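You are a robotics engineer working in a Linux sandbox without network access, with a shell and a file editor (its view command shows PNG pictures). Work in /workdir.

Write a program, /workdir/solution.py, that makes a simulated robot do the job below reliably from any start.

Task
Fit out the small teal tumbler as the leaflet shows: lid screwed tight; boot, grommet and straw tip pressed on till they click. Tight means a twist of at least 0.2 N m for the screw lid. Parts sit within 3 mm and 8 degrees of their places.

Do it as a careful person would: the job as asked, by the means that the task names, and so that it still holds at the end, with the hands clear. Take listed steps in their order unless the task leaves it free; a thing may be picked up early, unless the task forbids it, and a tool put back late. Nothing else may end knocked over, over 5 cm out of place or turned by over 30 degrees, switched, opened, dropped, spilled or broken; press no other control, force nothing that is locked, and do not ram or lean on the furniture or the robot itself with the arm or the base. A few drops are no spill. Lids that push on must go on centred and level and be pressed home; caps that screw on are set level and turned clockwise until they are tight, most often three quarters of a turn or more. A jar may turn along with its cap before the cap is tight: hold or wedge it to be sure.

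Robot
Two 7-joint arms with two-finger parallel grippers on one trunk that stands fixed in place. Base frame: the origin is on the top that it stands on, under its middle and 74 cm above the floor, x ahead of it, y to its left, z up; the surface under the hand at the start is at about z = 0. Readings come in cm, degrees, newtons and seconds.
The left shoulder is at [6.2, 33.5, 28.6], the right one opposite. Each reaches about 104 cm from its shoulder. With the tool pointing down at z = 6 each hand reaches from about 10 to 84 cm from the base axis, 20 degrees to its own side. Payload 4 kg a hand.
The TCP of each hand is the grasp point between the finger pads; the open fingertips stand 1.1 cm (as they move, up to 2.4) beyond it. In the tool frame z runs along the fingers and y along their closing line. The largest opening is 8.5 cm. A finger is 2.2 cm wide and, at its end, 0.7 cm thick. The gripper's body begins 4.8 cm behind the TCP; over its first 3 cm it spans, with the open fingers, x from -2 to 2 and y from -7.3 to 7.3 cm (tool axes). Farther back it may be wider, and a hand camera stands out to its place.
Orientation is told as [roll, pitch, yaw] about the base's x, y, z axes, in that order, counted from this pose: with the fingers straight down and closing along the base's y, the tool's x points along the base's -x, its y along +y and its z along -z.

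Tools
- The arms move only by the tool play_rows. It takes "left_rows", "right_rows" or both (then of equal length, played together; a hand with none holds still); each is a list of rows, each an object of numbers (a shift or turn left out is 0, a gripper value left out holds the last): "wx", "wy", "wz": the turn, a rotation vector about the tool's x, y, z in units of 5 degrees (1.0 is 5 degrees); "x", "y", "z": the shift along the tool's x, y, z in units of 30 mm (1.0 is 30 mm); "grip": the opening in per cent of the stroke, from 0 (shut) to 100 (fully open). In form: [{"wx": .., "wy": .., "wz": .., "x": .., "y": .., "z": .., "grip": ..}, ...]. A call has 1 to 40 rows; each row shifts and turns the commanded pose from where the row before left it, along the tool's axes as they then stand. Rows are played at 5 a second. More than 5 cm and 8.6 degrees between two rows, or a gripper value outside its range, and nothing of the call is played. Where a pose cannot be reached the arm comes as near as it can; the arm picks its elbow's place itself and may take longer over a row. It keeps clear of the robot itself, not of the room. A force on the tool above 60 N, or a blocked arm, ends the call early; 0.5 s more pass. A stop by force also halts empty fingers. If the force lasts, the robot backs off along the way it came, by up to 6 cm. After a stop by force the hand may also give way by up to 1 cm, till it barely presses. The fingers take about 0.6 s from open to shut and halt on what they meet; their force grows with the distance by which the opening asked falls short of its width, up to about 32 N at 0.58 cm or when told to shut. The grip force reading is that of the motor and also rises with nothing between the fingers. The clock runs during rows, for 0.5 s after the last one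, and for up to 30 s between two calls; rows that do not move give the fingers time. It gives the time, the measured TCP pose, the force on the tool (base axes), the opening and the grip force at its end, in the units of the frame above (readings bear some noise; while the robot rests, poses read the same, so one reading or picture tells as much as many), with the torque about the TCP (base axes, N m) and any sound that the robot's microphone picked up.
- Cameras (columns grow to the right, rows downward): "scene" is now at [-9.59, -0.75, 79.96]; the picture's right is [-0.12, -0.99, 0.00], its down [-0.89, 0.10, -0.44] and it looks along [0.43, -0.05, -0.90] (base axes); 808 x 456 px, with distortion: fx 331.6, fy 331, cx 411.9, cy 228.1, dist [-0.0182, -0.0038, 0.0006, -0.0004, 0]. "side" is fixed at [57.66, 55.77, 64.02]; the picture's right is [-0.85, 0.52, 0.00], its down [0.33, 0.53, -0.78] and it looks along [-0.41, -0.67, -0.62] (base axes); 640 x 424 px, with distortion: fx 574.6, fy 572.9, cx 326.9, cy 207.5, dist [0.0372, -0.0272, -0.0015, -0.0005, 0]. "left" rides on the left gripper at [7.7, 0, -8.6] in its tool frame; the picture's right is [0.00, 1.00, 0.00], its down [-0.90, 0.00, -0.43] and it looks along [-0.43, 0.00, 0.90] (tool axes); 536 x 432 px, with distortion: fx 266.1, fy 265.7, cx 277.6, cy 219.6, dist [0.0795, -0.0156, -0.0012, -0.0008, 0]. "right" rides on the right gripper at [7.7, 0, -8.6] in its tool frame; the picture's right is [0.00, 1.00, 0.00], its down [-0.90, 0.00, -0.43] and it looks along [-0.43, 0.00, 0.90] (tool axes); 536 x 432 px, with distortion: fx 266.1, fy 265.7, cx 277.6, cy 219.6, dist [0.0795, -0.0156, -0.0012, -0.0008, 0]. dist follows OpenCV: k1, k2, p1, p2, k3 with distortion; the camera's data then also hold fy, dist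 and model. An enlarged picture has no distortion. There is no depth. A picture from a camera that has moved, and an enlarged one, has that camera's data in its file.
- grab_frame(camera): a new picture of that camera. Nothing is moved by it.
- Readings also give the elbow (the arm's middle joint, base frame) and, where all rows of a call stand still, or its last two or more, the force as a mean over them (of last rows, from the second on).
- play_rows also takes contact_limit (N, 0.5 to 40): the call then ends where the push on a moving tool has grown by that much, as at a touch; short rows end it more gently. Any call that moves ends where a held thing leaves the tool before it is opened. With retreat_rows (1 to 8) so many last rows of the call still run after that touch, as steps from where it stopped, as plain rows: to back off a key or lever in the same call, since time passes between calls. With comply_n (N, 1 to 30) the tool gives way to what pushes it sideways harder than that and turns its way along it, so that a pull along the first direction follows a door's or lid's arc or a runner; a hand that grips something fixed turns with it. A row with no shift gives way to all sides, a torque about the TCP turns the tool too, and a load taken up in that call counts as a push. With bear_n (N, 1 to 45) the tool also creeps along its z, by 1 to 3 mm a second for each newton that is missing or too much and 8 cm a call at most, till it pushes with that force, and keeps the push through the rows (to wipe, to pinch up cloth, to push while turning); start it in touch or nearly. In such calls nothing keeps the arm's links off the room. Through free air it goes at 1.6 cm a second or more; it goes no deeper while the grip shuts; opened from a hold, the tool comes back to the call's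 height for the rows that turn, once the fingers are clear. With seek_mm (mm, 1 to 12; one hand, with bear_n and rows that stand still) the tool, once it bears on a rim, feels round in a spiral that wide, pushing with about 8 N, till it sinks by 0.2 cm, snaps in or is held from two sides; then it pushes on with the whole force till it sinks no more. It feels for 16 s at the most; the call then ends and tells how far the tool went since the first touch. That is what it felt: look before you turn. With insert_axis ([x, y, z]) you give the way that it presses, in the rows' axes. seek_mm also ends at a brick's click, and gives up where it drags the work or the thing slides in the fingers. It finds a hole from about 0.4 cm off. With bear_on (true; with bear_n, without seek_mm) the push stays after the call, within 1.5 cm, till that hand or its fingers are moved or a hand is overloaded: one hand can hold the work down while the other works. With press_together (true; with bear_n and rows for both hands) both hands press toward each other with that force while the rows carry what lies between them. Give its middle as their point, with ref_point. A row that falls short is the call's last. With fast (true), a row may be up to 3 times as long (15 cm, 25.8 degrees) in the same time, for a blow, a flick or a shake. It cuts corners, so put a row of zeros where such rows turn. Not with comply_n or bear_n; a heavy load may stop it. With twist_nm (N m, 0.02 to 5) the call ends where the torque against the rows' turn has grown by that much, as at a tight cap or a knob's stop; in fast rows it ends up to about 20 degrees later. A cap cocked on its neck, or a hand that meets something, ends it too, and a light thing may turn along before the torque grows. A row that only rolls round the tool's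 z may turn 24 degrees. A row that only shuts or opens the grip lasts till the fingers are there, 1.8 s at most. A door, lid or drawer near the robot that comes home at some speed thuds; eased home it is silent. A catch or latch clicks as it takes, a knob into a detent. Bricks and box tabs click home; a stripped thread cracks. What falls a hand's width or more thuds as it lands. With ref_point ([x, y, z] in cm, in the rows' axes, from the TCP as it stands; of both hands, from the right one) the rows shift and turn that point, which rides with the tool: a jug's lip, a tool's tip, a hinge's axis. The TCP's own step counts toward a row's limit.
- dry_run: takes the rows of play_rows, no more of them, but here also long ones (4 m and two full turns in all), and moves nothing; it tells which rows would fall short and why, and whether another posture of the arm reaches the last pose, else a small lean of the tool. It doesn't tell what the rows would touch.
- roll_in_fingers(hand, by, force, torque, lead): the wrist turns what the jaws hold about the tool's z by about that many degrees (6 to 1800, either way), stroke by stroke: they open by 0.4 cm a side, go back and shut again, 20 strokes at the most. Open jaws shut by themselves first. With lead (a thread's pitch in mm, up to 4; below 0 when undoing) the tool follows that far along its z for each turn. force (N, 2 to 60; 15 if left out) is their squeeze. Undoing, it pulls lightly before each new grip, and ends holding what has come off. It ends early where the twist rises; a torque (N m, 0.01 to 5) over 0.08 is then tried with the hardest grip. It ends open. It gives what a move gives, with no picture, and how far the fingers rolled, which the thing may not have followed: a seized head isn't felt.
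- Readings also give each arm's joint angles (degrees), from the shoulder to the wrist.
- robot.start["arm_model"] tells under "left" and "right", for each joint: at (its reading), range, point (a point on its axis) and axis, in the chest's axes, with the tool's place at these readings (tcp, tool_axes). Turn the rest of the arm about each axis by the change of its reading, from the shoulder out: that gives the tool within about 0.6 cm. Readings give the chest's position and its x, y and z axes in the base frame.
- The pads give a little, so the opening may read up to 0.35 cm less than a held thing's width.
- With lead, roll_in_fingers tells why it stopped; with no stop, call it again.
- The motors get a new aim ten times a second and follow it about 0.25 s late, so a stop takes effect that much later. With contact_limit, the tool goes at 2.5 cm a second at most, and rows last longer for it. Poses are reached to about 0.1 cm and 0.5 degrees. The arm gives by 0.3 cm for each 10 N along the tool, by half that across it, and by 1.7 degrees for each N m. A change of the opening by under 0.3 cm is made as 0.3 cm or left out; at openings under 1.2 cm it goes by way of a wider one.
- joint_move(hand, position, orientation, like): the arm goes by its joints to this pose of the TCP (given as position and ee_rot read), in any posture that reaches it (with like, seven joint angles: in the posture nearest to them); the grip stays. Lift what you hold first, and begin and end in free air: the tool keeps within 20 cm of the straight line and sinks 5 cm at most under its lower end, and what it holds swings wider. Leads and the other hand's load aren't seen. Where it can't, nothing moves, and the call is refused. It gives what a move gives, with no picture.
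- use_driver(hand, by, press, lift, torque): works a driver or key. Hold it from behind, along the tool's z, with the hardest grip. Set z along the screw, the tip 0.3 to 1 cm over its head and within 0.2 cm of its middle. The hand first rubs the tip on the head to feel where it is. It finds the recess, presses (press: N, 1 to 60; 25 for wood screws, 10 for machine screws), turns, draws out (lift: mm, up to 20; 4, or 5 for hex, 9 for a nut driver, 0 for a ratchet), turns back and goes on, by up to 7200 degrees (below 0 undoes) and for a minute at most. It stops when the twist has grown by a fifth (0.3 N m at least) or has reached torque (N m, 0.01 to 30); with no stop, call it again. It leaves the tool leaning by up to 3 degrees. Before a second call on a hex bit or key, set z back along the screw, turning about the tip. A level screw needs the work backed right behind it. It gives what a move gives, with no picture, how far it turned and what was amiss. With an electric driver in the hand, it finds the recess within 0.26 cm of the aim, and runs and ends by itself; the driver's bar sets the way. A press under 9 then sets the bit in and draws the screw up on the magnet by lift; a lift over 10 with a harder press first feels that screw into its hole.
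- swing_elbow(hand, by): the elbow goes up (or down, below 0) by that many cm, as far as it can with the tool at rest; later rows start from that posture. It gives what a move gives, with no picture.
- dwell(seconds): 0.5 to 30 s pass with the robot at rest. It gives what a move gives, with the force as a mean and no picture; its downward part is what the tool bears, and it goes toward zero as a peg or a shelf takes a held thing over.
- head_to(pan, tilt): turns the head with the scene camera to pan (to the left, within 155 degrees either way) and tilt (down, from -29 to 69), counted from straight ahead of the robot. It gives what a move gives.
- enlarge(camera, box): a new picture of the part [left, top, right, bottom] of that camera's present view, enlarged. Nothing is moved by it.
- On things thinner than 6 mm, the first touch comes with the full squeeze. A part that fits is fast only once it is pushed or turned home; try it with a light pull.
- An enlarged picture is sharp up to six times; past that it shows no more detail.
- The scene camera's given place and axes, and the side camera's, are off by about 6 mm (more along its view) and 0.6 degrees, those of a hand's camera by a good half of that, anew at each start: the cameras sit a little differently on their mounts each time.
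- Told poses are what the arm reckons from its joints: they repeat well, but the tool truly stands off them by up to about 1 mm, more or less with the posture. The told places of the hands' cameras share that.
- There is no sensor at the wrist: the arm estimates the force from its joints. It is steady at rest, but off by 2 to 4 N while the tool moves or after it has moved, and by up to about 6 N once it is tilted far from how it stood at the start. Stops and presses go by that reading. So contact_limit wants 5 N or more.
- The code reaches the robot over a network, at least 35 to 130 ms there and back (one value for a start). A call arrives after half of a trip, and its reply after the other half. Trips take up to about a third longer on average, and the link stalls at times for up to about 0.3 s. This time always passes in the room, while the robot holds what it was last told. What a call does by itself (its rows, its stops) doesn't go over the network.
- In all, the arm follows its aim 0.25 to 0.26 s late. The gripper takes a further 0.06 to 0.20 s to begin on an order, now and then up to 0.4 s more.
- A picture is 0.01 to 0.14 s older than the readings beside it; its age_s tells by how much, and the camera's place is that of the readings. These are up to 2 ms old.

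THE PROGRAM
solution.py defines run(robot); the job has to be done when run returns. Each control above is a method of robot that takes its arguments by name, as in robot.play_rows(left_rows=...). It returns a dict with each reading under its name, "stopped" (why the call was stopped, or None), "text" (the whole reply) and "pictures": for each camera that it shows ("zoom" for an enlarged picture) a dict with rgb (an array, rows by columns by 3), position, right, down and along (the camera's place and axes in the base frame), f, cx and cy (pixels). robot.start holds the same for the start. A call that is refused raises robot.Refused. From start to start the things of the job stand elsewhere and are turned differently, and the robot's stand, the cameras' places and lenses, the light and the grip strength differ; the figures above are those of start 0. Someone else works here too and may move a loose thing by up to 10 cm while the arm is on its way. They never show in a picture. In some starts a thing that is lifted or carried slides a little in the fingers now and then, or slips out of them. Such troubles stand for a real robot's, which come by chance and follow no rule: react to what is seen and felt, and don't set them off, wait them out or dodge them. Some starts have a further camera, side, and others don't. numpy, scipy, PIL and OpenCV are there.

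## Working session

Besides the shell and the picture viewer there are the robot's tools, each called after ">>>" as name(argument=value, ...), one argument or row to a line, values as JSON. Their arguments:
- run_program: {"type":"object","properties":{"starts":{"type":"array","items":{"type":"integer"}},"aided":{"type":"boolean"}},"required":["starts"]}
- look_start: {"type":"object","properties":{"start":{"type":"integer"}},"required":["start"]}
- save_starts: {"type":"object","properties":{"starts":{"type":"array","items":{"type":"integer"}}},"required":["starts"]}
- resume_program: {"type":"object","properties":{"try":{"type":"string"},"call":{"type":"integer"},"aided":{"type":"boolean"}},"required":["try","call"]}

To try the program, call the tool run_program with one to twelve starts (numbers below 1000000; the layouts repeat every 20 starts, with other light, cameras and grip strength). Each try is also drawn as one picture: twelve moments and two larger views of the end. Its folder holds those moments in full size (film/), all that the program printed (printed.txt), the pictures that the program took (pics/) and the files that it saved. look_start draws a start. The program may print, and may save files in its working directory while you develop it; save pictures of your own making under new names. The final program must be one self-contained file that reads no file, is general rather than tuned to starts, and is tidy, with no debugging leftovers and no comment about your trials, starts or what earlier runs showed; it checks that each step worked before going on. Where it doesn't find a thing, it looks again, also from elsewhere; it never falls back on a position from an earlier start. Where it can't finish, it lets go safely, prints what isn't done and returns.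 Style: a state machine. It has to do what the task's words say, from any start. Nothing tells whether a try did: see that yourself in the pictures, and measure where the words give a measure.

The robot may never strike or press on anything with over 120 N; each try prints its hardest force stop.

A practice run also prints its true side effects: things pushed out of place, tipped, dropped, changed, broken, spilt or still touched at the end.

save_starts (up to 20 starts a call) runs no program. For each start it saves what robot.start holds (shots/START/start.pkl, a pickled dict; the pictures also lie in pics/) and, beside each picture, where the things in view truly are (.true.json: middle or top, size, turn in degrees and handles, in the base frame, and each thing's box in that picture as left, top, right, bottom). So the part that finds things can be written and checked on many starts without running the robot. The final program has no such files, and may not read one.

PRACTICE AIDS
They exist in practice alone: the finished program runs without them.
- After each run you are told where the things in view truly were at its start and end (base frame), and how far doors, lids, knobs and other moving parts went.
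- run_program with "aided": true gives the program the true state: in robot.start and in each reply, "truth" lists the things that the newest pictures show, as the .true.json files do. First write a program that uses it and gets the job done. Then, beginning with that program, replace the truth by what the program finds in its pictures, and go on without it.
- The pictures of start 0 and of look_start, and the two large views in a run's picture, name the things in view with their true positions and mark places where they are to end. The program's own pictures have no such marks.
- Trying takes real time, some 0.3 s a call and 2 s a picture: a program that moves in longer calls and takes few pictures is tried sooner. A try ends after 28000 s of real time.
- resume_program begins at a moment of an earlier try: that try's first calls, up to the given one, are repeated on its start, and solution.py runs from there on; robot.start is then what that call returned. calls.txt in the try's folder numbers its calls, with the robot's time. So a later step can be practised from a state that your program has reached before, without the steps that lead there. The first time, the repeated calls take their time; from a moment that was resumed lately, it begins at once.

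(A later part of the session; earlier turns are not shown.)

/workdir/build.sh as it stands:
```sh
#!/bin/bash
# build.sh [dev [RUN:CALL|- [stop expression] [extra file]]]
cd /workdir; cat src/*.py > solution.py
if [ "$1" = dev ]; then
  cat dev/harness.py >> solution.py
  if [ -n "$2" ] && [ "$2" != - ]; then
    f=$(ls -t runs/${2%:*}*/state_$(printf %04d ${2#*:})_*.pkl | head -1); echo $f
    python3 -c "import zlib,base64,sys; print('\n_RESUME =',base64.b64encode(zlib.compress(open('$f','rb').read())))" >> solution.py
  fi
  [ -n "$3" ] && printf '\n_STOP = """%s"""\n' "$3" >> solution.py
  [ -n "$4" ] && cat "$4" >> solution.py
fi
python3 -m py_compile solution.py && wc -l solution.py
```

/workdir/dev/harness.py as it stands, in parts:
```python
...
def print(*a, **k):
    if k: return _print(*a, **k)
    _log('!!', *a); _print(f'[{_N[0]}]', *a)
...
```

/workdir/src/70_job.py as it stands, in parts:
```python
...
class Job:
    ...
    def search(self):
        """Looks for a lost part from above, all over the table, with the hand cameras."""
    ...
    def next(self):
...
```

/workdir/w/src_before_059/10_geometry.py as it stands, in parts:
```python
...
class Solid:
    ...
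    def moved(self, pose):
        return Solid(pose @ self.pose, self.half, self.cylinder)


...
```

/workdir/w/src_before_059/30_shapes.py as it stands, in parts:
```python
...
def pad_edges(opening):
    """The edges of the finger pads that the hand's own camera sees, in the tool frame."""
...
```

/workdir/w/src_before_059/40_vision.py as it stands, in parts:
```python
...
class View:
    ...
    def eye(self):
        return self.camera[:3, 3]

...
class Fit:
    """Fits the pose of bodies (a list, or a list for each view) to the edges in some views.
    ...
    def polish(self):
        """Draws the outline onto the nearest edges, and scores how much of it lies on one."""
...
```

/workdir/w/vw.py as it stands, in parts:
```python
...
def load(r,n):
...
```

```bash
cd /workdir; cat dev/harness.py; sed -n 1,85p src/50_arm.py; cat src/40_vision.py
```

```text
# ======================================================================= dev harness
import time as _time, traceback as _tb, sys as _sys, pickle as _pk, zlib as _z
np.set_printoptions(precision=2, suppress=True, linewidth=220)
_LOG = open('log.txt', 'w'); _T = {}; _J = []; _N = [0]; _LAST = {}
_NAME = dict(boot='silicone boot', tumbler='small teal tumbler', handle='ring handle', seal='seal ring', lid='screw lid', grommet='straw grommet', straw='drinking straw', daisy='daisy topper', tip='straw tip')
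def _log(*a): print(*a, file=_LOG, flush=True)
_print = print
def print(*a, **k):
    if k: return _print(*a, **k)
    _log('!!', *a); _print(f'[{_N[0]}]', *a)
def _tr():
    names = dict.fromkeys([_NAME[_J[0].part.name], 'small teal tumbler'])
    return ' '.join(f"T{_T[n]['centre']}/{_T[n]['tilt']}" for n in names if n in _T and _T[n]['n'] == _N[0])
_RESUME = None; _STOP = None
def _table(job): return [job, job.link, job.room, *job.arms, *job.room.fixtures, *job.room.parts]
def _snap(job, name):
    objs = _table(job); ids = {id(o): k for k, o in enumerate(objs)}
    ids.update({id(g): ('g', i, k) for i, p in enumerate(job.room.parts) for k, g in enumerate(p.grasps)})
    class P(_pk.Pickler):
        def persistent_id(self, o):
            if isinstance(o, type) and globals().get(o.__name__) is o and o is not SimpleNamespace: return ('c', o.__name__)
            if isinstance(o, State): return ('s', o.name)
            return ids.get(id(o))
    def dyn(o):
        if isinstance(o, Thing): return {k: v for k, v in vars(o).items() if k in ('pose', 'fitted', 'foot')}
        if o is job.link: return dict(clicks=o.clicks, readings={k: v for k, v in o.readings.items() if k != 'pictures'})
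        return {k: v for k, v in vars(o).items() if not (o is job.room and k in ('parts', 'named', 'boards', 'post', 'leaflet', 'fixtures'))}
    with open(f'state_{_N[0]:04d}_{name}.pkl', 'wb') as f: P(f).dump((_N[0], [dyn(o) for o in objs]))
def _restore(job, blob):
    import io; objs = _table(job)
    class U(_pk.Unpickler):
        def persistent_load(self, k):
            if isinstance(k, int): return objs[k]
            return globals()[k[1]] if k[0] == 'c' else State[k[1]] if k[0] == 's' else job.room.parts[k[1]].grasps[min(k[2], len(job.room.parts[k[1]].grasps) - 1)]
    _N[0], ds = U(io.BytesIO(blob)).load()
    for o, d in zip(objs, ds): vars(o).update(d)
_call = Link.call
def _c(self, control, **kw):
    try: r = _call(self, control, **kw)
    except Trouble: _log('   REFUSED', control, {k: np.round(v, 1).tolist() if k in ('position', 'orientation', 'like') else v for k, v in kw.items()}, [a.joints for a in _J[0].arms]); raise
    _N[0] += 1; _LAST['r'] = r
    for t in r.get('truth') or []:
        o = _T.get(t['name'])
        if o and t['name'] in _NAME.values() and norm(np.subtract(o['centre'], t['centre'])) > 1 and _J[0].part.name not in [k for k, v in _NAME.items() if v == t['name']]:
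            _log('   MOVED', t['name'], o['centre'], t['centre'], t['tilt'])
        _T[t['name']] = dict(t, n=_N[0])
    h = kw.get('hand') or ('left' if 'left_rows' in kw else 'right' if 'right_rows' in kw else None)
    ex = [l for l in r['text'].split('\n') if l and not l.startswith(('time', 'left_', 'right_', 'chest', 'head pan', 'left joints', 'right joints', 'stopped'))]
    if h:
        o = {k: v for k, v in kw.items() if 'rows' not in k and k not in ('hand', 'position', 'orientation', 'like')}
        rows = kw.get(h + '_rows'); g = f"grip{rows[0]['grip']*.085:.1f}" if rows and 'grip' in rows[0] else f'n{len(rows)}' if rows else 'joint'
        _log(f"  {_N[0]} {h[0]} {g} t={r['time']} p={r[h+'_position']} r={r[h+'_ee_rot']} F={r[h+'_force']} Mz={r[h+'_moment'][2]} w={r[h+'_opening']} {_tr()} {o or ''} {r['stopped'] or ''}", *ex)
    else: _log(f"  {_N[0]} {control} {kw.get('camera','')} {kw.get('box','')}")
    return r
Link.call = _c
def _err(part, pose):
    t = _T.get(_NAME[part.name])
    if not t or pose is None: return f'{part.name}: ' + ('none' if pose is None else f'{part.middle(pose)} tilt {between(pose[:3,2],UP):.0f}')
    return f"{part.name} at {part.middle(pose)} err {part.middle(pose)-t['centre']} tilt {between(pose[:3,2],UP):.1f}/{t['tilt']} age {_N[0]-t['n']}"
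_pol = Fit.polish; _FITS = []
def _p(self):
    _pol(self); f = _sys._getframe(1); name = f.f_code.co_name
    if name == 'refit': f = f.f_back; name = f.f_code.co_name + ':' + _sys._getframe(1).f_locals['thing'].name
    if not name.startswith(('<list', '<genexpr>:x', 'find', 'see_handle', 'aim_bow')): _log(f'     fit {name} score {self.score:.2f} shown {self.shown:.2f} step {self.step[:3]} {np.degrees(self.step[3:])}'); _draw(self, name)
    return self
Fit.polish = _p
def _draw(fit, name):
    for v in fit.views:
        if not hasattr(v, 'im'): v.im = v.rgb.astype(np.uint8)[..., ::-1].copy(); v.k = 0
        P, px, _, w = v.outline(fit.bodies_in(v), 5 / v.scale(fit.axes[:3, 3])); s = v.shows(P, fit.screens)
        for q in px[s]: cv2.circle(v.im, (int(round(q[0])), int(round(q[1]))), 1, ((0, 0, 255), (0, 255, 0), (255, 80, 0), (0, 220, 255))[v.k % 4], -1)
        v.k += 1; cv2.imwrite(f'fit_{v.n:04d}.jpg', v.im)
_look = Camera.look
def _l(self, *a, **k):
    v = _look(self, *a, **k); v.n = _N[0]
    _pk.dump(dict(camera=v.camera, cast=self.cast, f=v.focal, middle=v.middle, truth=dict(_T), fitted=[p.name for p in _J[0].room.fitted()], rgb=None, tools={a.side: (a.pose, a.opening, a.hold if a.part else None) for a in _J[0].arms},
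                  poses={t.name + str(i) * (t.name == 'board'): t.pose for i, t in enumerate(_J[0].room.fixtures + _J[0].room.parts)}), open(f'view_{v.n:04d}.pkl', 'wb'))
    return v
Camera.look = _l
_lf = Room.look_for
def _f(self, part, views, *a, **k):
    f = _lf(self, part, views, *a, **k); _log('     look_for', f'{f.merit:.2f} ' + _err(part, f.pose) if f else part.name + ' nothing')
    if f: _draw(f, '')
    return f
Room.look_for = _f
def _wrap(name):
    f = getattr(Job, name)
    def g(self, *a):
        if _STOP and eval(_STOP): return State.END
        t = _time.process_time(); _log(f'== {name} {self.part.name} [{_N[0]}]')
        if not a: _snap(self, name)
        try: return f(self, *a)
        finally:
            arm = self.arm; _log(f'   after {name} cpu {_time.process_time()-t:.1f}:', _err(self.part, arm.pose @ arm.hold if arm.part else self.part.pose))
    setattr(Job, name, g)
for _s in State:
    if _s is not State.END: _wrap(_s.name.lower())
_sp = Job.see_place
def _spl(self, *a):
    _sp(self, *a); arm = self.arm; top = self.room.fitted()[-1]
    _log('     held', _err(self.part, arm.pose @ arm.hold), '| top', _err(top, top.pose))
Job.see_place = _spl
_cm = Job.complain
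def _cmp(self, t):
    if isinstance(t, ValueError): _log(_tb.format_exc())
    _cm(self, t)
Job.complain = _cmp
_lc = Room.look_on_cup
def _loc(self, part, view):
    p = _lc(self, part, view); _log('     look_on_cup', _err(part, p)); return p
Room.look_on_cup = _loc
def run(robot):
    job = Job(robot); _J.append(job)
    if _RESUME: _restore(job, _z.decompress(__import__('base64').b64decode(_RESUME)))
    try: job.run()
    except Exception: _log(_tb.format_exc()); _print(_tb.format_exc()[-600:])
    _print(f'cpu {_time.process_time():.0f}')
_so = allot
def allot(choices):
    r = _so(choices)
    for part, f in r: _log('     survey', f'{f.merit:.2f} ' + _err(part, f.pose)); _draw(f, '')
    return r
# --------------------------------------------------------------------------- moving

class Link:
    """The robot, with its newest readings."""

    def __init__(self, robot):
        self.robot = robot
        self.readings = dict(robot.start)
        self.clicks = 0

    def call(self, control, **arguments):
        try:
            reply = getattr(self.robot, control)(**arguments)
        except self.robot.Refused as refusal:
            raise Trouble(f'{control} was refused: {refusal}') from None
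        self.readings.update(reply)
        self.clicks += any('heard' in line and ('snap' in line or 'click' in line)
                           for line in reply['text'].splitlines())
        return reply


class Camera:
    """One of the robot's cameras, with its colour cast and the error of its mount."""

    def __init__(self, link, name):
        self.link, self.name = link, name
        picture = link.call('grab_frame', camera=name)['pictures'][name]
        self.focal, self.middle = picture['f'], np.array([picture['cx'], picture['cy']])
        self.size = np.array(np.shape(picture['rgb'])[1::-1]) - 1
        self.cast = colour_cast(picture['rgb'])
        self.first_place = told_camera(picture)
        self.error = np.eye(4)

    def look(self, place, points, zoom, screens=()):
        """A view that holds the points, enlarged by zoom at most, from the camera's present place."""
        local = carry(inv(place), np.asarray(points, float))
        pixels = np.clip(self.middle + self.focal * local[:, :2] / np.maximum(local[:, 2:], 1.), 0, self.size)
        low, high = pixels.min(0), pixels.max(0)
        span = self.size * np.clip(np.max((high - low) / self.size), 1 / zoom, 1)
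        corner = np.clip((low + high - span) / 2, 0, self.size - span)
        box = [int(value) for value in (*corner, *corner + span)]
        picture = self.link.call('enlarge', camera=self.name, box=box)['pictures']['zoom']
        return View(picture, told_camera(picture) @ self.error, self.cast, screens)


def around(points, margin):
    """The points with a margin on every side."""
    return (np.reshape(points, (-1, 1, 3)) + margin * np.r_[np.eye(3), -np.eye(3)]).reshape(-1, 3)


class Arm:
    """One arm: its readings, what it carries, and the moves it can make."""

    def __init__(self, link, side, room):
        self.link, self.side, self.room = link, side, room
        self.other = None
        self.aim = self.pose            # the commanded pose
        self.part = None                # what the fingers hold ...
        self.hold = None                # ... its pose in the tool frame ...
        self.grasp = None               # ... and how it was taken
        self.misses = 0                 # looks that did not show it in the fingers
        self.trail = []                 # postures that it has lately come through
        self.camera = self.mount = None
        self.chance = np.random.default_rng(1)
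        self.whim = 0.                  # how much chance has a say in the choice of a posture

    def reading(self, name):
        return np.array(self.link.readings[f'{self.side}_{name}'])

    @property
    def pose(self):
        pose = shift(*self.reading('position'))
        pose[:3, :3] = Rotation.from_euler('xyz', self.reading('ee_rot'), degrees=True).as_matrix()
        return pose @ HANG

    @property
    def joints(self):
        return wrap(self.reading('joint angles'))

    @property
    def opening(self):
        return float(self.reading('opening'))

    # ---- looking

# --------------------------------------------------------------------------- seeing

BINS = 12       # of the edges' directions
HUES = {'purple': (43., 45., 0.06), 'teal': (148., 36., 0.15), 'pink': (0., 36., 0.12),     # hue, its play, and ...
        'yellow': (-80., 36., 0.15), 'wood': (-58., 36., 0.08)}                             # ... the least saturation


def tints(rgb):
    """The chroma (as complex numbers) and the brightness of a picture, on a log scale."""
    r, g, b = np.moveaxis(np.log(cv2.GaussianBlur(np.asarray(rgb, np.float32), (0, 0), 1.) + 12), -1, 0)
    return (r - g) / 1.414 + 1j * (2 * b - r - g) / 2.449, (r + g + b) / 3


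def colour_cast(rgb):
    """The chroma of grey in a picture that shows mostly the table."""
    chroma, light = tints(rgb)
    chroma = chroma[light > np.percentile(light, 40)]
    return np.median(chroma.real) + 1j * np.median(chroma.imag)


def sector(normals):
    """The bins of edges with these normals."""
    return np.round(azimuth(normals) / 180 * BINS).astype(int) % BINS


def told_camera(picture):
    camera = shift(*picture['position'])
    camera[:3, :3] = np.column_stack([picture[axis] for axis in ('right', 'down', 'along')])
    return camera


class View:
    """An enlarged picture with its camera's pose, its edges and its colours."""

    def __init__(self, picture, camera, cast=0., screens=()):
        self.rgb = np.asarray(picture['rgb'], np.float32)
        self.camera = camera
        self.focal, self.middle = picture['f'], np.array([picture['cx'], picture['cy']])
        self.size = np.array(self.rgb.shape[1::-1])
        self.screens = list(screens)        # bodies that stand in the way
        chroma, light = tints(self.rgb)
        self.chroma, self.light = chroma - cast, light - np.percentile(light, 80)
        self._find_edges()

    @property
    def eye(self):
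        return self.camera[:3, 3]

    def _find_edges(self):
        smooth = cv2.GaussianBlur(np.log(self.rgb + 40), (0, 0), 1.2)
        gx, gy = (cv2.Sobel(smooth, -1, dx, 1 - dx) / 8 for dx in (1, 0))
        xx, yy, xy = (cv2.GaussianBlur((a * b).mean(2), (0, 0), 0.7)
                      for a, b in ((gx, gx), (gy, gy), (gx, gy)))
        strength = np.sqrt((xx + yy + np.hypot(xx - yy, 2 * xy)) / 2)
        angle = np.arctan2(2 * xy, xx - yy) / 2
        v, u = np.indices(angle.shape, np.float32)
        before, after = (cv2.remap(strength, u + k * np.cos(angle), v + k * np.sin(angle),
                                   cv2.INTER_LINEAR, borderMode=cv2.BORDER_REPLICATE) for k in (-1, 1))
        crest = (strength >= before) & (strength > after)
        crest &= strength > max(3.2 * np.median(strength), 0.005)
        _, label, stats, _ = cv2.connectedComponentsWithStats(crest.astype(np.uint8))
        crest &= stats[label, cv2.CC_STAT_AREA] >= 10
        crest[:2, :2] = True
        offset = ((before - after) / np.minimum(before - 2 * strength + after, -1e-9) / 2)[crest].clip(-1, 1)
        across = np.column_stack([np.cos(angle[crest]), np.sin(angle[crest])])
        self.edge_pixels = np.column_stack([u[crest], v[crest]]) + offset[:, None] * across
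        self.edge_tree = cKDTree(self._keys(self.edge_pixels, across))
        blank = np.ones((BINS,) + crest.shape, np.uint8)
        blank[:, crest] = np.abs(wrap(angle[crest] / np.pi * BINS - np.arange(BINS)[:, None], BINS)) > 1.1
        self.edge_distance = np.stack([cv2.distanceTransform(layer, cv2.DIST_L2, 3) for layer in blank])

    @staticmethod
    def _keys(pixels, across):
        double = 2 * np.arctan2(across[:, 1], across[:, 0])
        return np.column_stack([pixels, 4 * np.cos(double), 4 * np.sin(double)])

    def project(self, points):
        local = (points - self.eye) @ self.camera[:3, :3]
        return self.middle + self.focal * local[..., :2] / np.maximum(local[..., 2:], 1e-3)

    def rays(self, pixels):
        slopes = (np.asarray(pixels, float) - self.middle) / self.focal
        return np.concatenate([slopes, np.ones_like(slopes[..., :1])], -1) @ self.camera[:3, :3].T

    def at_height(self, pixels, z):
        rays = self.rays(pixels)
        return self.eye + rays * (z - self.eye[2]) / rays[..., 2:]

    def scale(self, point):
        """Pixels for each cm at that point."""
        return self.focal / max((point - self.eye) @ self.camera[:3, 2], 1.)

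    def inside(self, pixels):
        return np.all((pixels > 3) & (pixels < self.size - 4), -1)

    def likeness(self, colour):
        """How much each pixel looks like that colour, from 0 to 1."""
        if colour == 'dark':
            return np.clip(-self.light / 0.3, 0, 1)
        if colour == 'white':
            return np.clip(self.light / 0.3 + 2.4, 0, 1) * np.clip(3 - np.abs(self.chroma) / 0.06, 0, 1)
        hue, play, least = HUES[colour]
        chroma = self.chroma * np.exp(-1j * np.radians(hue))
        return np.clip((chroma.real - np.abs(chroma.imag) / np.tan(np.radians(play))) / least, 0, 1)

    def outline(self, bodies, spacing):
        """The edges that the bodies turn to the camera: points, pixels, the pixels' normals, weights."""
        rows = np.concatenate([body.outline(self.eye, spacing) for body in bodies])
        rows = rows[in_sight(rows[:, :3] + 0.02 * rows[:, 6:9], self.eye, bodies)]
        pixels = self.project(rows[:, :3])
        along = unit(self.project(rows[:, :3] + 0.01 * rows[:, 3:6]) - pixels)
        return rows[:, :3], pixels, along[:, ::-1] * [1, -1], rows[:, 9]

    def shows(self, points, screens):
        seen = self.inside(self.project(points))
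        seen[seen] = in_sight(points[seen] + 0.05 * unit(self.eye - points[seen]), self.eye, self.screens + screens)
        return seen

    def flow(self, points, axes):
        """How the points' pixels move with a small shift and turn about the given axes."""
        lever = points - axes[:3, 3]
        moves = [np.broadcast_to(a, points.shape) for a in axes[:3, :3].T]
        moves += [np.cross(a, lever) for a in axes[:3, :3].T]
        here = self.project(points)
        return np.stack([(self.project(points + 1e-3 * m) - here) / 1e-3 for m in moves], -1)

    def lookup(self, image, pixels, *layer):
        u, v = ((pixels[..., k] + 0.5).clip(0, self.size[k] - 1).astype(int) for k in (0, 1))
        return image[(*layer, v, u)]


class Fit:
    """Fits the pose of bodies (a list, or a list for each view) to the edges in some views.

    The pose may leave its first guess by shifts along, and turns about, the given axes;
    slack holds the likely size of each (three in cm, three in degrees)."""

    def __init__(self, bodies, guess, views, axes, slack, screens=()):
        self.bodies, self.guess, self.views, self.axes = bodies, guess, views, axes
        self.screens = list(screens)
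        self.slack = np.maximum(np.r_[slack[:3], np.radians(slack[3:])], 1e-5)
        self.step = np.zeros(6)
        self.score = 0.         # the share of the visible outline that lies on edges
        self.shown = 0.         # the share of the outline that is visible
        self.support = 0        # how much of the pictures' edges it explains

    @property
    def pose(self):
        return self.axes @ nudge(self.step) @ inv(self.axes) @ self.guess

    def bodies_in(self, view):
        return moved(self.bodies[view] if isinstance(self.bodies, dict) else self.bodies, self.pose)

    def _outlines(self, spacing):
        axes = self.axes @ shift(*self.step[:3])
        outlines, self.shown = [], 0.
        for view in self.views:
            outline = view.outline(self.bodies_in(view), spacing / view.scale(axes[:3, 3]))
            seen = view.shows(outline[0], self.screens)
            if seen.any():
                points, pixels, across, weight = (values[seen] for values in outline)
                rarity = (np.bincount(sector(across))[sector(across)] + 4.) ** -0.75    # short edges count, too
                outlines.append((view, pixels, across, weight * rarity / rarity.mean(), view.flow(points, axes)))
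                self.shown = max(self.shown, seen.mean())
        return outlines

    def search(self, tries=3000):
        """Looks for the best pose anywhere within the slack, from coarse to fine."""
        chance = np.random.default_rng(0)
        outlines = self._outlines(7.)
        if not outlines:
            return self
        reach = np.sqrt(np.mean(np.concatenate([np.sum(o[4] ** 2, 1) for o in outlines]), 0))
        blur = np.clip(np.max(reach * self.slack) / 9, 2.5, 9.)
        steps = chance.uniform(-2, 2, (tries, 6)) * self.slack - self.step
        steps[0] = 0
        while True:
            score = 0
            for view, pixels, across, weight, flow in outlines:
                some = np.argsort(chance.random(len(weight)) / weight)[:160]
                distance = view.lookup(view.edge_distance, pixels[some] + np.tensordot(steps, flow[some], (1, 2)),
                                       sector(across[some]))
                score = score + np.average(np.exp(-0.5 * (distance / blur) ** 2), 1, weight[some]) / len(outlines)
            score -= 0.004 * np.sum(((self.step + steps) / self.slack) ** 2, 1)
            best = steps[np.argsort(-score)[:40]]
            if blur < 1.3:
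                self.step = self.step + best[0]
                return self
            spread = np.minimum(blur / np.maximum(reach, 1e-6), self.slack / 2)
            steps = np.concatenate([best, (best[:, None] + chance.normal(size=(40, 20, 6)) * spread).reshape(-1, 6)])
            blur *= 0.7

    def polish(self):
        """Draws the outline onto the nearest edges, and scores how much of it lies on one."""
        for tolerance in (3., 2., 1.2):
            outlines = self._outlines(5.)
            if not outlines:
                return self
            change = np.zeros(6)
            for _ in range(4):
                normal, pull = np.diag(self.slack ** -2), -(self.step + change) / self.slack ** 2
                found = total = self.support = 0
                for view, pixels, across, weight, flow in outlines:
                    here = pixels + flow @ change
                    distance, index = view.edge_tree.query(view._keys(here, across))
                    miss = np.sum((view.edge_pixels[index] - here) * across, 1)
                    trust = weight * np.exp(-0.5 * (distance / (1.5 * tolerance)) ** 2 - 0.5 * (miss / tolerance) ** 2)
                    slope = np.einsum('ni,nij->nj', across, flow)
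                    normal += slope.T @ (slope * trust[:, None]) / 4
                    pull += slope.T @ (miss * trust) / 4
                    met = (distance < 3) & (np.abs(miss) < 1.8)
                    found, total = found + weight @ met, total + weight.sum()
                    self.support += len(np.unique(view.edge_pixels[index[met]] // 5 @ [1, 1000]))
                change += np.linalg.solve(normal, pull)
            self.step = self.step + change
        self.score = found / (total + 5)
        return self
```

```bash
cd /workdir; ./build.sh dev - "self.part.name=='handle'"
```

```text
2683 solution.py
```

>>> run_program(
  starts=[716],
  aided=true,
)

```text
start 716: the program ran to its end; ended at 318 s after 187 calls; force stops 0; side effects: none; picture: runs/063_start716/film.png
truly, at the start (base frame, cm): silicone boot middle [25.0, -3.6, 1.3], turned -81.0 degrees; ring handle middle [22.5, 20.0, 5.9], turned -117.0 degrees; seal ring middle [27.4, 28.6, 2.9], turned -117.0 degrees; drinking straw middle [33.2, -23.3, 9.1], turned -89.0 degrees; daisy topper middle [22.2, -19.0, 3.2], turned -89.0 degrees; small teal tumbler middle [33.3, 14.3, 4.6], turned -22.0 degrees; screw lid middle [34.2, -11.9, 2.8], turned 17.0 degrees; straw grommet middle [22.1, -13.5, 2.0], turned -89.0 degrees; straw tip middle [22.3, -24.5, 3.9], turned -89.0 degrees; tumbler leaflet middle [56.4, -4.3, 13.3], turned -92.0 degrees; lid parts board middle [28.2, -18.9, 1.7], turned -89.0 degrees; cup parts board middle [29.5, 20.6, 4.6], turned -117.0 degrees; mica tub middle [61.5, -62.0, 3.5], turned -74.0 degrees
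truly, at the end (base frame, cm): silicone boot middle [25.3, -3.6, 1.3], turned -87.0 degrees; ring handle middle [22.5, 20.0, 5.9], turned -117.0 degrees; seal ring middle [27.4, 28.6, 2.9], turned -117.0 degrees; drinking straw middle [33.2, -23.3, 9.1], turned -89.0 degrees; daisy topper middle [22.2, -19.0, 3.2], turned -89.0 degrees; small teal tumbler middle [25.3, -3.6, 6.8], turned 112.0 degrees; screw lid middle [34.2, -11.9, 2.8], turned 17.0 degrees; straw grommet middle [22.1, -13.5, 2.0], turned -89.0 degrees; straw tip middle [22.3, -24.5, 3.9], turned -89.0 degrees; lid parts board middle [28.2, -18.9, 1.7], turned -89.0 degrees; cup parts board middle [29.5, 20.6, 4.6], turned -117.0 degrees; tumbler leaflet middle [56.4, -4.3, 13.3], turned -92.0 degrees
[32] boot: no hand can take it where it lies
[32] boot: no hand can get at it
[74] tumbler: the fingers missed the tumbler
[150] tumbler: it is not seen in its place
[169] tumbler: the left hand fell short: stopped in row 2 (left hand): the held thing left the tool; the commanded pose is now the measured one
[187] Not done: handle, seal, lid, grommet, straw, daisy, tip
cpu 54
```

```bash
cd /workdir; head -120 runs/063_start716/log.txt | cut -c1-220
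```

```text
== prepare boot [0]
  1 l joint t=2.9 p=[45.77, 25.59, 38.09] r=[-2.2, 2.1, 60.7] F=[0.3, -0.4, 1.2] Mz=0.05 w=8.53 T[25.0, -3.6, 1.3]/0 T[33.3, 14.3, 4.6]/90  
  2 l joint t=5.7 p=[41.1, 37.64, 43.41] r=[-0.4, 3.1, 120.6] F=[-0.7, 0.4, 1.1] Mz=-0.01 w=8.53 T[25.0, -3.6, 1.3]/0 T[33.3, 14.3, 4.6]/90  
  3 l joint t=8.5 p=[33.99, 44.99, 47.01] r=[-0.2, 0.0, -180.0] F=[1.5, 0.3, 0.3] Mz=0.1 w=8.53 T[25.0, -3.6, 1.3]/0 T[33.3, 14.3, 4.6]/90  
  4 r joint t=11.3 p=[41.75, -38.77, 35.43] r=[-1.8, 0.1, -62.0] F=[1.6, 1.1, 0.2] Mz=-0.1 w=8.53 T[25.0, -3.6, 1.3]/0 T[33.3, 14.3, 4.6]/90  
  5 r joint t=14.1 p=[37.37, -43.38, 41.51] r=[-1.4, -1.2, -122.3] F=[-0.4, 1.8, 1.4] Mz=-0.06 w=8.53 T[25.0, -3.6, 1.3]/0 T[33.3, 14.3, 4.6]/90  
  6 r joint t=16.8 p=[34.03, -44.95, 46.97] r=[0.0, 0.0, -179.9] F=[0.9, 0.9, 1.6] Mz=0.08 w=8.53 T[25.0, -3.6, 1.3]/0 T[33.3, 14.3, 4.6]/90  
  7 grab_frame left 
  8 l grip1.5 t=18.4 p=[33.99, 44.98, 47.0] r=[-0.2, 0.1, 180.0] F=[1.7, 0.7, 0.7] Mz=0.09 w=1.48 T[25.0, -3.6, 1.3]/0 T[33.3, 14.3, 4.6]/90  
  9 enlarge left [190, 204, 368, 347]
  10 l grip5.0 t=19.8 p=[33.99, 44.97, 47.0] r=[-0.2, 0.1, 180.0] F=[1.9, 0.5, 0.7] Mz=0.09 w=5.0 T[25.0, -3.6, 1.3]/0 T[33.3, 14.3, 4.6]/90  
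  11 enlarge left [159, 185, 399, 378]
  12 l grip8.5 t=21.2 p=[33.99, 44.97, 46.99] r=[-0.2, 0.1, 180.0] F=[1.9, 0.4, 0.7] Mz=0.07 w=8.47 T[25.0, -3.6, 1.3]/0 T[33.3, 14.3, 4.6]/90  
  13 enlarge left [90, 125, 469, 431]
     fit calibrate score 0.90 shown 1.00 step [-0.01  0.03  0.13] [-0.47  0.09  0.34]
     fit calibrate score 0.90 shown 1.00 step [-0.01  0.03  0.13] [-0.47  0.09  0.34]
  14 grab_frame right 
  15 r grip1.5 t=23.2 p=[34.02, -44.97, 46.97] r=[0.0, 0.0, -179.9] F=[0.8, 0.8, 1.8] Mz=0.08 w=1.48 T[25.0, -3.6, 1.3]/0 T[33.3, 14.3, 4.6]/90  
  16 enlarge right [190, 207, 368, 351]
  17 r grip5.0 t=24.6 p=[34.02, -44.98, 46.96] r=[0.0, 0.0, -179.9] F=[0.8, 0.9, 1.8] Mz=0.08 w=5.0 T[25.0, -3.6, 1.3]/0 T[33.3, 14.3, 4.6]/90  
  18 enlarge right [152, 183, 407, 388]
  19 r grip8.5 t=26.0 p=[34.02, -44.97, 46.96] r=[0.0, 0.0, -179.9] F=[0.7, 0.8, 1.7] Mz=0.08 w=8.47 T[25.0, -3.6, 1.3]/0 T[33.3, 14.3, 4.6]/90  
  20 enlarge right [76, 103, 483, 431]
     fit calibrate score 0.19 shown 1.00 step [ 0.27 -0.16 -0.38] [-0.22 -0.43  0.46]
     fit calibrate score 0.19 shown 1.00 step [ 0.25 -0.16 -0.38] [-0.25 -0.34  0.42]
   after prepare cpu 1.2: boot: none
== survey boot [20]
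  21 head_to  
  22 grab_frame scene 
  23 enlarge scene [135, 0, 688, 311]
  24 enlarge left [305, 69, 492, 220]
  25 enlarge right [59, 76, 244, 226]
     fit measure_board:board score 0.84 shown 0.96 step [-0.55 -0.02 -0.  ] [ 0.   -0.    0.52]
     fit measure_board:board score 0.68 shown 1.00 step [-0.76 -0.13 -0.  ] [ 0.   -0.    0.16]
     fit register score 0.81 shown 1.00 step [ 0.72  0.11 -0.07] [-0.21 -0.35  0.13]
  26 enlarge scene [159, 128, 480, 309]
  27 enlarge scene [343, 128, 664, 309]
     survey 0.72 boot at [25.09 -3.84  1.17] err [ 0.09 -0.24 -0.13] tilt 3.5/0 age 0
     survey 0.72 handle at [22.81 19.93  6.2 ] err [ 0.31 -0.07  0.3 ] tilt 1.3/0 age 0
     survey 0.83 lid at [ 34.34 -12.33   2.82] err [ 0.14 -0.43  0.02] tilt 2.3/0 age 0
     fit settled:boot score 0.68 shown 1.00 step [ 0.06 -0.    0.  ] [-0. -0. -0.]
     fit bow_fits:handle score 0.82 shown 0.99 step [-0.   -0.    0.02] [ 0.01 -0.01 -0.13]
     fit settled:handle score 0.55 shown 1.00 step [0.13 0.29 0.  ] [-0.   -0.   -0.68]
     fit settled:lid score 0.82 shown 1.00 step [ 0.01 -0.    0.  ] [-0. -0.  0.]
     survey 0.75 tumbler at [33.75 14.17  4.62] err [ 0.45 -0.13  0.02] tilt 91.1/90 age 0
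     fit settled:tumbler score 0.77 shown 1.00 step [-0.   -0.01 -0.  ] [ 0.   -0.   -0.48]
     survey 0.87 seal at [27.82 28.58  2.96] err [ 0.42 -0.02  0.06] tilt 1.0/0 age 0
     survey 0.70 grommet at [ 22.19 -13.8    1.96] err [ 0.09 -0.3  -0.04] tilt 1.8/0 age 0
     survey 0.73 daisy at [ 22.2  -19.34   3.14] err [-0.   -0.34 -0.06] tilt 4.5/0 age 0
     fit settled:seal score 0.89 shown 0.92 step [-0.01  0.01  0.  ] [ 0. -0.  0.]
     fit settled:seal score 0.89 shown 0.92 step [-0.01  0.    0.  ] [-0. -0. -0.]
     fit settled:grommet score 0.67 shown 1.00 step [-0.01  0.01 -0.  ] [-0. -0.  0.]
     fit settled:grommet score 0.70 shown 0.96 step [-0.01  0.01 -0.  ] [-0. -0.  0.]
     fit settled:daisy score 0.70 shown 1.00 step [0. 0. 0.] [-0.   -0.   -0.01]
     fit settled:daisy score 0.70 shown 1.00 step [0. 0. 0.] [-0. -0. -0.]
     survey 0.83 straw at [ 33.53 -23.96   9.01] err [ 0.33 -0.66 -0.09] tilt 1.1/0 age 0
     fit settled:straw score 0.84 shown 0.90 step [-0.1   0.05 -0.  ] [-0. -0.  0.]
     survey 0.85 tip at [ 22.22 -24.87   3.94] err [-0.08 -0.37  0.04] tilt 0.0/0 age 0
     fit settled:tip score 0.85 shown 1.00 step [ 0.01 -0.01  0.  ] [ 0. -0. -0.]
     fit settled:tip score 0.85 shown 1.00 step [ 0. -0.  0.] [ 0. -0. -0.]
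   after survey cpu 11.6: boot at [25.1  -3.84  1.28] err [ 0.1  -0.24 -0.02] tilt 0.0/0 age 0
== next boot [27]
   after next cpu 0.0: boot at [25.1  -3.84  1.28] err [ 0.1  -0.24 -0.02] tilt 0.0/0 age 0
== inspect boot [27]
  28 r joint t=43.2 p=[42.45, -33.9, 35.3] r=[1.4, 0.9, -124.0] F=[-0.2, 1.7, 0.1] Mz=0.05 w=8.47 T[25.0, -3.6, 1.3]/0 T[33.3, 14.3, 4.6]/90  
  29 r joint t=45.8 p=[40.46, -16.31, 22.14] r=[1.7, -0.7, -63.7] F=[0.5, 2.3, 1.1] Mz=0.05 w=8.47 T[25.0, -3.6, 1.3]/0 T[33.3, 14.3, 4.6]/90  
  30 r joint t=48.4 p=[25.07, -3.8, 9.98] r=[-0.2, 0.0, 0.0] F=[1.1, 2.3, 0.8] Mz=0.09 w=8.47 T[25.0, -3.6, 1.3]/0 T[33.3, 14.3, 4.6]/90  
  31 r grip8.5 t=49.2 p=[25.11, -3.81, 10.01] r=[-0.2, 0.0, -0.1] F=[1.1, 2.4, 0.9] Mz=0.09 w=8.47 T[25.0, -3.6, 1.3]/0 T[33.3, 14.3, 4.6]/90  
  32 enlarge right [84, 26, 473, 339]
     fit review:board score 0.63 shown 0.40 step [ 0.61  0.64 -0.  ] [-0.   -0.    0.02]
     fit review:lid score 0.40 shown 0.42 step [-0.74  1.09 -0.  ] [-0. -0. -0.]
     fit review:grommet score 0.52 shown 0.98 step [ 0.11  1.41 -0.  ] [0. 0. 0.]
     fit look_for:boot score 0.78 shown 1.00 step [ 0.62  0.59 -1.34] [-0.   -0.05  0.  ]
     look_for 0.75 boot at [25.73 -3.25 -0.06] err [ 0.73  0.35 -1.36] tilt 0.1/0 age 0
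     fit settled:boot score 0.48 shown 1.00 step [ 0.1   0.23 -0.  ] [ 0.  0. -0.]
   after inspect cpu 1.4: boot at [25.73 -3.25 -0.06] err [ 0.73  0.35 -1.36] tilt 0.1/0 age 0
== pick boot [32]
!! boot: no hand can take it where it lies
   after pick cpu 0.0: boot at [25.73 -3.25 -0.06] err [ 0.73  0.35 -1.36] tilt 0.1/0 age 0
== sweep boot [32]
   after sweep cpu 1.1: boot at [25.73 -3.25 -0.06] err [ 0.73  0.35 -1.36] tilt 0.1/0 age 0
!! boot: no hand can get at it
== recover boot [32]
  33 l grip8.5 t=52.3 p=[33.99, 44.97, 46.99] r=[-0.2, 0.1, 180.0] F=[1.9, 0.6, 0.8] Mz=0.08 w=8.47 T[25.0, -3.6, 1.3]/0 T[33.3, 14.3, 4.6]/90  
  34 r grip8.5 t=53.1 p=[25.11, -3.81, 10.01] r=[-0.2, 0.0, -0.1] F=[1.1, 2.4, 0.9] Mz=0.09 w=8.47 T[25.0, -3.6, 1.3]/0 T[33.3, 14.3, 4.6]/90  
   after recover cpu 0.0: boot at [25.73 -3.25 -0.06] err [ 0.73  0.35 -1.36] tilt 0.1/0 age 0
== survey boot [34]
  35 r joint t=55.9 p=[40.52, -16.16, 22.22] r=[2.1, -0.3, -63.8] F=[0.6, 1.3, 0.7] Mz=-0.12 w=8.47 T[25.0, -3.6, 1.3]/0 T[33.3, 14.3, 4.6]/90  
  36 r joint t=58.5 p=[42.46, -33.74, 35.48] r=[1.9, 1.2, -124.2] F=[0.3, 0.6, 1.2] Mz=0.06 w=8.47 T[25.0, -3.6, 1.3]/0 T[33.3, 14.3, 4.6]/90  
  37 r joint t=61.1 p=[33.97, -44.92, 47.01] r=[0.0, 0.1, 179.8] F=[0.8, 0.7, 2.6] Mz=0.03 w=8.47 T[25.0, -3.6, 1.3]/0 T[33.3, 14.3, 4.6]/90  
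  38 head_to  
  39 grab_frame scene 
  40 enlarge scene [123, 0, 783, 371]
     fit register score 0.67 shown 1.00 step [-0.   -0.05  0.  ] [-0.    0.   -0.01]
     fit <genexpr>:board score 0.79 shown 0.90 step [-0.09 -0.05  0.04] [ 0.   -0.11 -0.71]
     fit <genexpr>:board score 0.84 shown 0.92 step [-0.63 -0.47  0.05] [-0.06 -0.09 -0.23]
  41 enlarge left [305, 72, 491, 222]
  42 enlarge right [57, 78, 241, 227]
  43 enlarge scene [212, 116, 522, 291]
  44 enlarge scene [388, 150, 712, 333]
     survey 0.76 boot at [25.07 -3.86  1.19] err [ 0.07 -0.26 -0.11] tilt 3.1/0 age 0
     survey 0.75 handle at [22.76 19.93  6.24] err [ 0.26 -0.07  0.34] tilt 1.3/0 age 0
     survey 0.80 lid at [ 34.35 -12.36   2.8 ] err [ 0.15 -0.46 -0.  ] tilt 2.3/0 age 0
     fit settled:boot score 0.67 shown 1.00 step [0.05 0.   0.  ] [-0. -0. -0.]
     fit bow_fits:handle score 0.83 shown 0.99 step [-0.01 -0.    0.02] [ 0.03 -0.05 -0.11]
     fit settled:handle score 0.54 shown 1.00 step [0.03 0.26 0.  ] [-0.   -0.    0.03]
     fit settled:lid score 0.79 shown 1.00 step [ 0. -0.  0.] [-0. -0.  0.]
     survey 0.76 tumbler at [33.71 14.15  4.65] err [ 0.41 -0.15  0.05] tilt 91.2/90 age 0
     fit settled:tumbler score 0.76 shown 1.00 step [ 0.   -0.01 -0.  ] [ 0.  -0.  -0.5]
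     survey 0.88 seal at [27.79 28.58  2.97] err [ 0.39 -0.02  0.07] tilt 1.2/0 age 0
     survey 0.66 grommet at [ 21.94 -13.72   2.58] err [-0.16 -0.22  0.58] tilt 4.9/0 age 0
     survey 0.78 daisy at [ 22.17 -19.36   3.16] err [-0.03 -0.36 -0.04] tilt 4.2/0 age 0
     fit settled:seal score 0.91 shown 0.94 step [-0.01  0.01  0.  ] [ 0. -0. -0.]
     fit settled:seal score 0.90 shown 0.93 step [-0.01  0.    0.  ] [-0. -0. -0.]
     fit settled:grommet score 0.65 shown 1.00 step [-0.04  0.02 -0.  ] [-0. -0.  0.]
     fit settled:grommet score 0.69 shown 0.96 step [-0.03  0.02 -0.  ] [-0. -0.  0.]
     fit settled:daisy score 0.75 shown 1.00 step [ 0. -0.  0.] [-0.   -0.   -0.04]
     fit settled:daisy score 0.77 shown 1.00 step [ 0. -0.  0.] [-0.   -0.   -0.03]
     survey 0.85 straw at [ 33.3  -23.87   9.  ] err [ 0.1  -0.57 -0.1 ] tilt 0.9/0 age 0
     fit settled:straw score 0.85 shown 0.90 step [ 0.07 -0.04  0.  ] [-0.  0. -0.]
```

```bash
cd /workdir; python3 - <<'P'
import cv2,numpy as np
ims=[cv2.imread(f'runs/063_start716/fit_{n:04d}.jpg') for n in (9,11,13,16,18,20)]
ims=[cv2.resize(i,(536,432)) for i in ims]
cv2.imwrite('w/m.png',np.vstack([np.hstack(ims[:3]),np.hstack(ims[3:])]))
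P
grep -h "fit calibrate" runs/*/log.txt | awk '{print $4}' | sort | uniq -c | head -50; grep -n "def pad_edges" -A22 src/30_shapes.py; cat w/vw.py
```

```text
      2 0.19
      2 0.81
      6 0.87
     16 0.88
      6 0.89
     27 0.90
     45 0.91
     88 0.92
    134 0.93
    169 0.94
    165 0.95
     32 0.96
      4 0.97
      4 0.98
      4 0.99
160:def pad_edges(opening):
161-    """The edges of the finger pads that the hand's own camera sees, in the tool frame."""
162-    half, end, radius = 1.09, fingertip(opening), 0.47
163-    arc = np.radians([0, 25, 50, 70, 90])
164-    nose = list(zip(half - radius + radius * np.cos(arc), end - radius + radius * np.sin(arc)))
165-    root = end - PAD_LENGTH
166-    face = [(half, root)] + nose + [(-x, z) for x, z in nose[::-1]] + [(-half, root)]
167-    lines = []
168-    for side in (-1, 1):
169-        inner, seam, outer = side * (opening / 2 + np.array([0.01, 0.17, 0.67]))
170-        lines += [[(x, inner, z) for x, z in face],
171-                  [(half, seam, root), (half, seam, end - radius)],
172-                  [(half, outer, root), (half, outer, end - radius)],
173-                  [(half, seam, root), (half, outer, root)],
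174-                  [(nose[1][0], y, nose[1][1]) for y in (inner, outer)]]
175-    return Wires(lines)
176-
177-
178-def finger_blocks(opening):
179-    """Boxes that hide about as much as the fingers do, in the tool frame."""
180-    links = ((0.33, 1.87, (1.1, 0.33, 1.87)), (0.95, 2.8, (0.8, 0.35, 2.2)), (1.6, 6.5, (1.9, 1.5, 2.7)))
181-    return [Block(*half).moved(shift(0, side * (opening / 2 + out), fingertip(opening) - back))
182-            for side in (-1, 1) for out, back, half in links]
import glob,pickle,sys,os,json,cv2,numpy as np
for _f in sorted(glob.glob('/workdir/src/[0-6]*.py')): exec(compile(open(_f).read(),_f,'exec'))
np.set_printoptions(precision=2,suppress=True,linewidth=200)
NAME=dict(boot='silicone boot',tumbler='small teal tumbler',handle='ring handle',seal='seal ring',lid='screw lid',grommet='straw grommet',straw='drinking straw',daisy='daisy topper',tip='straw tip')
def rundir(r): return sorted(glob.glob(f'/workdir/runs/{r}*'))[0]
def load(r,n):
    d=rundir(r); ids=sorted(int(x[-8:-4]) for x in glob.glob(d+'/view_*.pkl'))
    pics=sorted(glob.glob(d+'/pics/*_zoom.png'),key=lambda s:int(os.path.basename(s).split('_')[0]))
    D=pickle.load(open(f'{d}/view_{n:04d}.pkl','rb')); rgb=cv2.imread(pics[ids.index(n)-len(ids)])[...,::-1]
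    scr=[b for p,o,h in D['tools'].values() for b in moved(finger_blocks(o),p)] if D['camera'][2,3]<70 else []
    v=View(dict(rgb=rgb,f=D['f'],cx=D['middle'][0],cy=D['middle'][1]),D['camera'],D['cast'],scr); v.im=rgb[...,::-1].copy(); v.k=0
    room=Room()
    for i,t in enumerate(room.fixtures+room.parts): t.pose=D['poses'][t.name+str(i)*(t.name=='board')]
    for p in room.parts: p.fitted=p.name in D.get('fitted',())
    return v,room,D
def draw(v,bodies,screens=()):
    P,px,_,w=v.outline(bodies,5/v.scale(bodies[0].pose[:3,3])); s=v.shows(P,list(screens))
    for q in px[s]: cv2.circle(v.im,(int(round(q[0])),int(round(q[1]))),1,((0,0,255),(0,255,0),(255,80,0),(0,220,255))[v.k%4],-1)
    v.k+=1
def show(vs,cols=3,W=480):
    ims=[getattr(v,'im',v) for v in vs]; ims=[cv2.resize(i,(W,int(i.shape[0]*W/i.shape[1])),interpolation=cv2.INTER_AREA) for i in ims]
    H=max(i.shape[0] for i in ims); ims=[np.pad(i,((0,H-i.shape[0]),(0,0),(0,0))) for i in ims]
    while len(ims)%cols: ims.append(ims[0]*0)
    cv2.imwrite('/workdir/w/m.png',np.vstack([np.hstack(ims[k:k+cols]) for k in range(0,len(ims),cols)]))
def err(part,pose,D):
    t=D['truth'].get(NAME[part.name])
    return f"{part.name} err {part.middle(pose)-t['centre']} tilt {between(pose[:3,2],UP):.0f}/{t['tilt']}" if t else f'{part.name} {part.middle(pose)}'
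```

View /workdir/w/m.png

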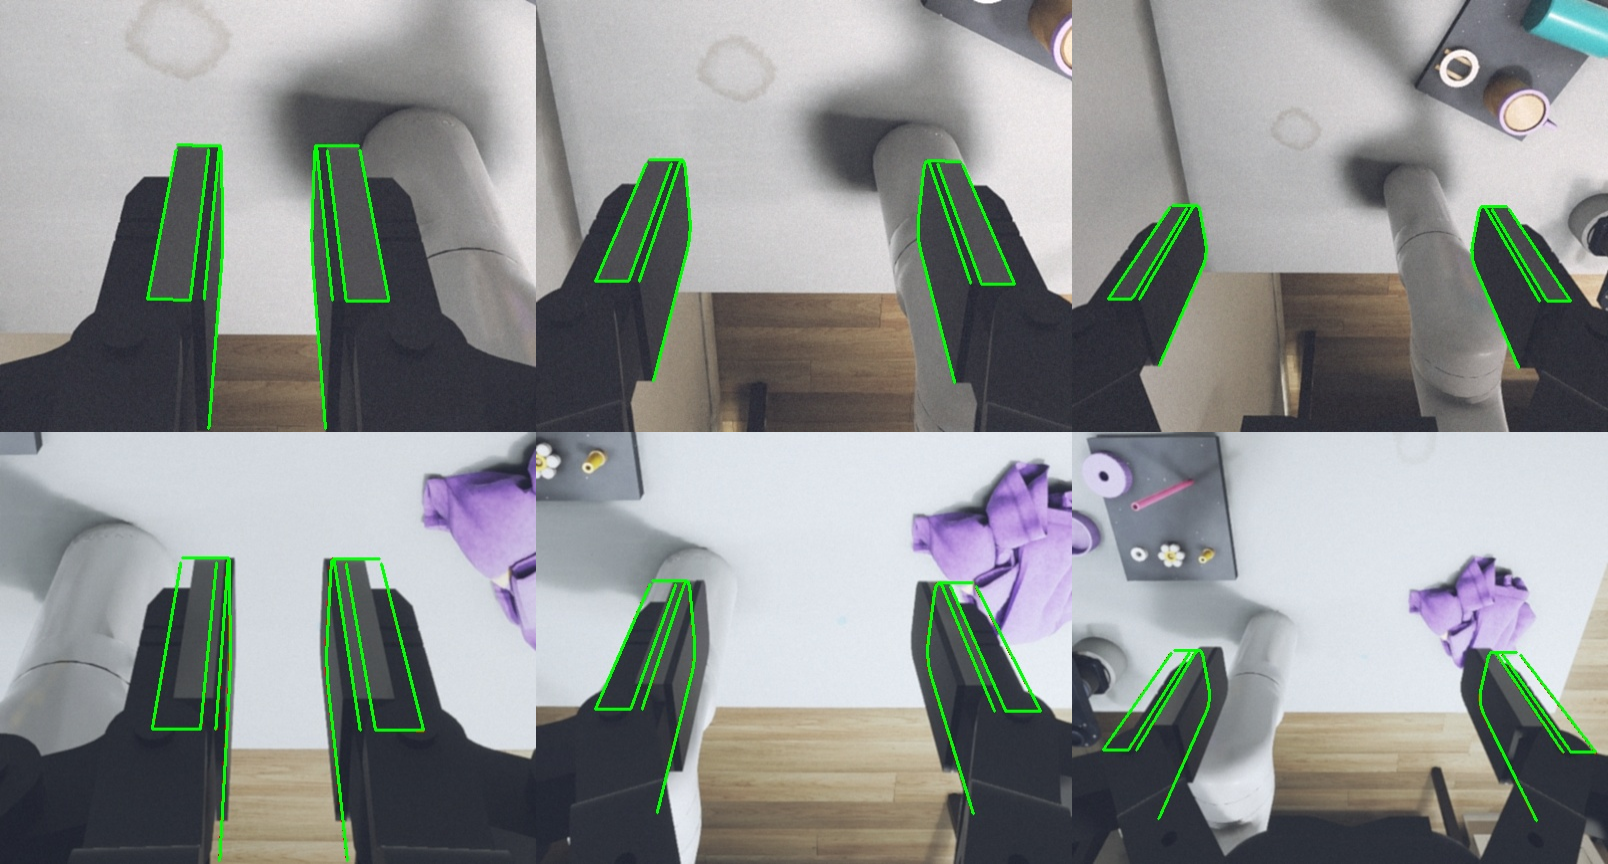

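```bash
cd /workdir; cat > w/cal.py <<'P'
exec(open('w/vw.py').read())
import time
run='063_start716'
for side,ns in (('left',(9,11,13)),('right',(16,18,20))):
    pads={}
    for n in ns:
        v,room,D=load(run,n); v.screens=[]; p,o,h=D['tools'][side]; pads[v]=[pad_edges(o).moved(p)]
    cam=next(iter(pads)).camera
    for sl in ((.3,.3,.35,.3,.3,.3),(.4,.4,.8,.6,.6,.6),(.6,.6,1.,1,1,1)):
        t=time.time(); f=Fit(pads,np.eye(4),list(pads),cam,sl).search().polish().polish()
        print(side,sl,f'{f.score:.2f}',f.step[:3],np.degrees(f.step[3:]),f'{time.time()-t:.1f}s')
P
python3 w/cal.py
python3 - <<'P'
import re,glob,numpy as np
np.set_printoptions(precision=2,suppress=True)
S={}
for f in glob.glob('/workdir/runs/*/log.txt'):
    st=f.split('start')[1].split('/')[0]
    L=[l for l in open(f) if 'fit calibrate' in l]
    for k,l in enumerate(L[1::2]):
        x=[float(a) for a in re.findall(r'-?\d+\.\d*',l)]
        if len(x)==8: S[st,k]=x
A=np.array([v for v in S.values() if v[0]>.5]); print(len(A)); print(A.mean(0),A.std(0),A.min(0),A.max(0),sep='\n')
print(np.sort(A[:,4])[:10],np.sort(A[:,4])[-10:])
P
```

```text
left (0.3, 0.3, 0.35, 0.3, 0.3, 0.3) 0.90 [-0.01  0.03  0.13] [-0.47  0.09  0.34] 0.2s
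left (0.4, 0.4, 0.8, 0.6, 0.6, 0.6) 0.90 [-0.01  0.03  0.13] [-0.48  0.09  0.34] 0.2s
left (0.6, 0.6, 1.0, 1, 1, 1) 0.90 [-0.01  0.03  0.13] [-0.48  0.09  0.34] 0.2s
right (0.3, 0.3, 0.35, 0.3, 0.3, 0.3) 0.19 [ 0.25 -0.16 -0.38] [-0.25 -0.34  0.42] 0.3s
right (0.4, 0.4, 0.8, 0.6, 0.6, 0.6) 0.93 [0.22 0.02 1.51] [-0.43 -0.14  0.35] 0.2s
right (0.6, 0.6, 1.0, 1, 1, 1) 0.93 [0.22 0.02 1.51] [-0.43 -0.14  0.35] 0.2s
309
[ 0.93  1.   -0.01 -0.05  0.09 -0.29 -0.06  0.02]
[0.02 0.   0.21 0.21 0.41 0.25 0.24 0.23]
[ 0.81  1.   -0.65 -0.6  -1.13 -0.91 -0.85 -0.7 ]
[0.98 1.   0.55 0.51 1.13 0.34 0.61 0.58]
[-1.13 -1.04 -1.03 -0.89 -0.87 -0.86 -0.81 -0.79 -0.7  -0.7 ] [0.89 0.89 0.9  0.91 0.92 0.94 0.99 1.   1.04 1.13]
```

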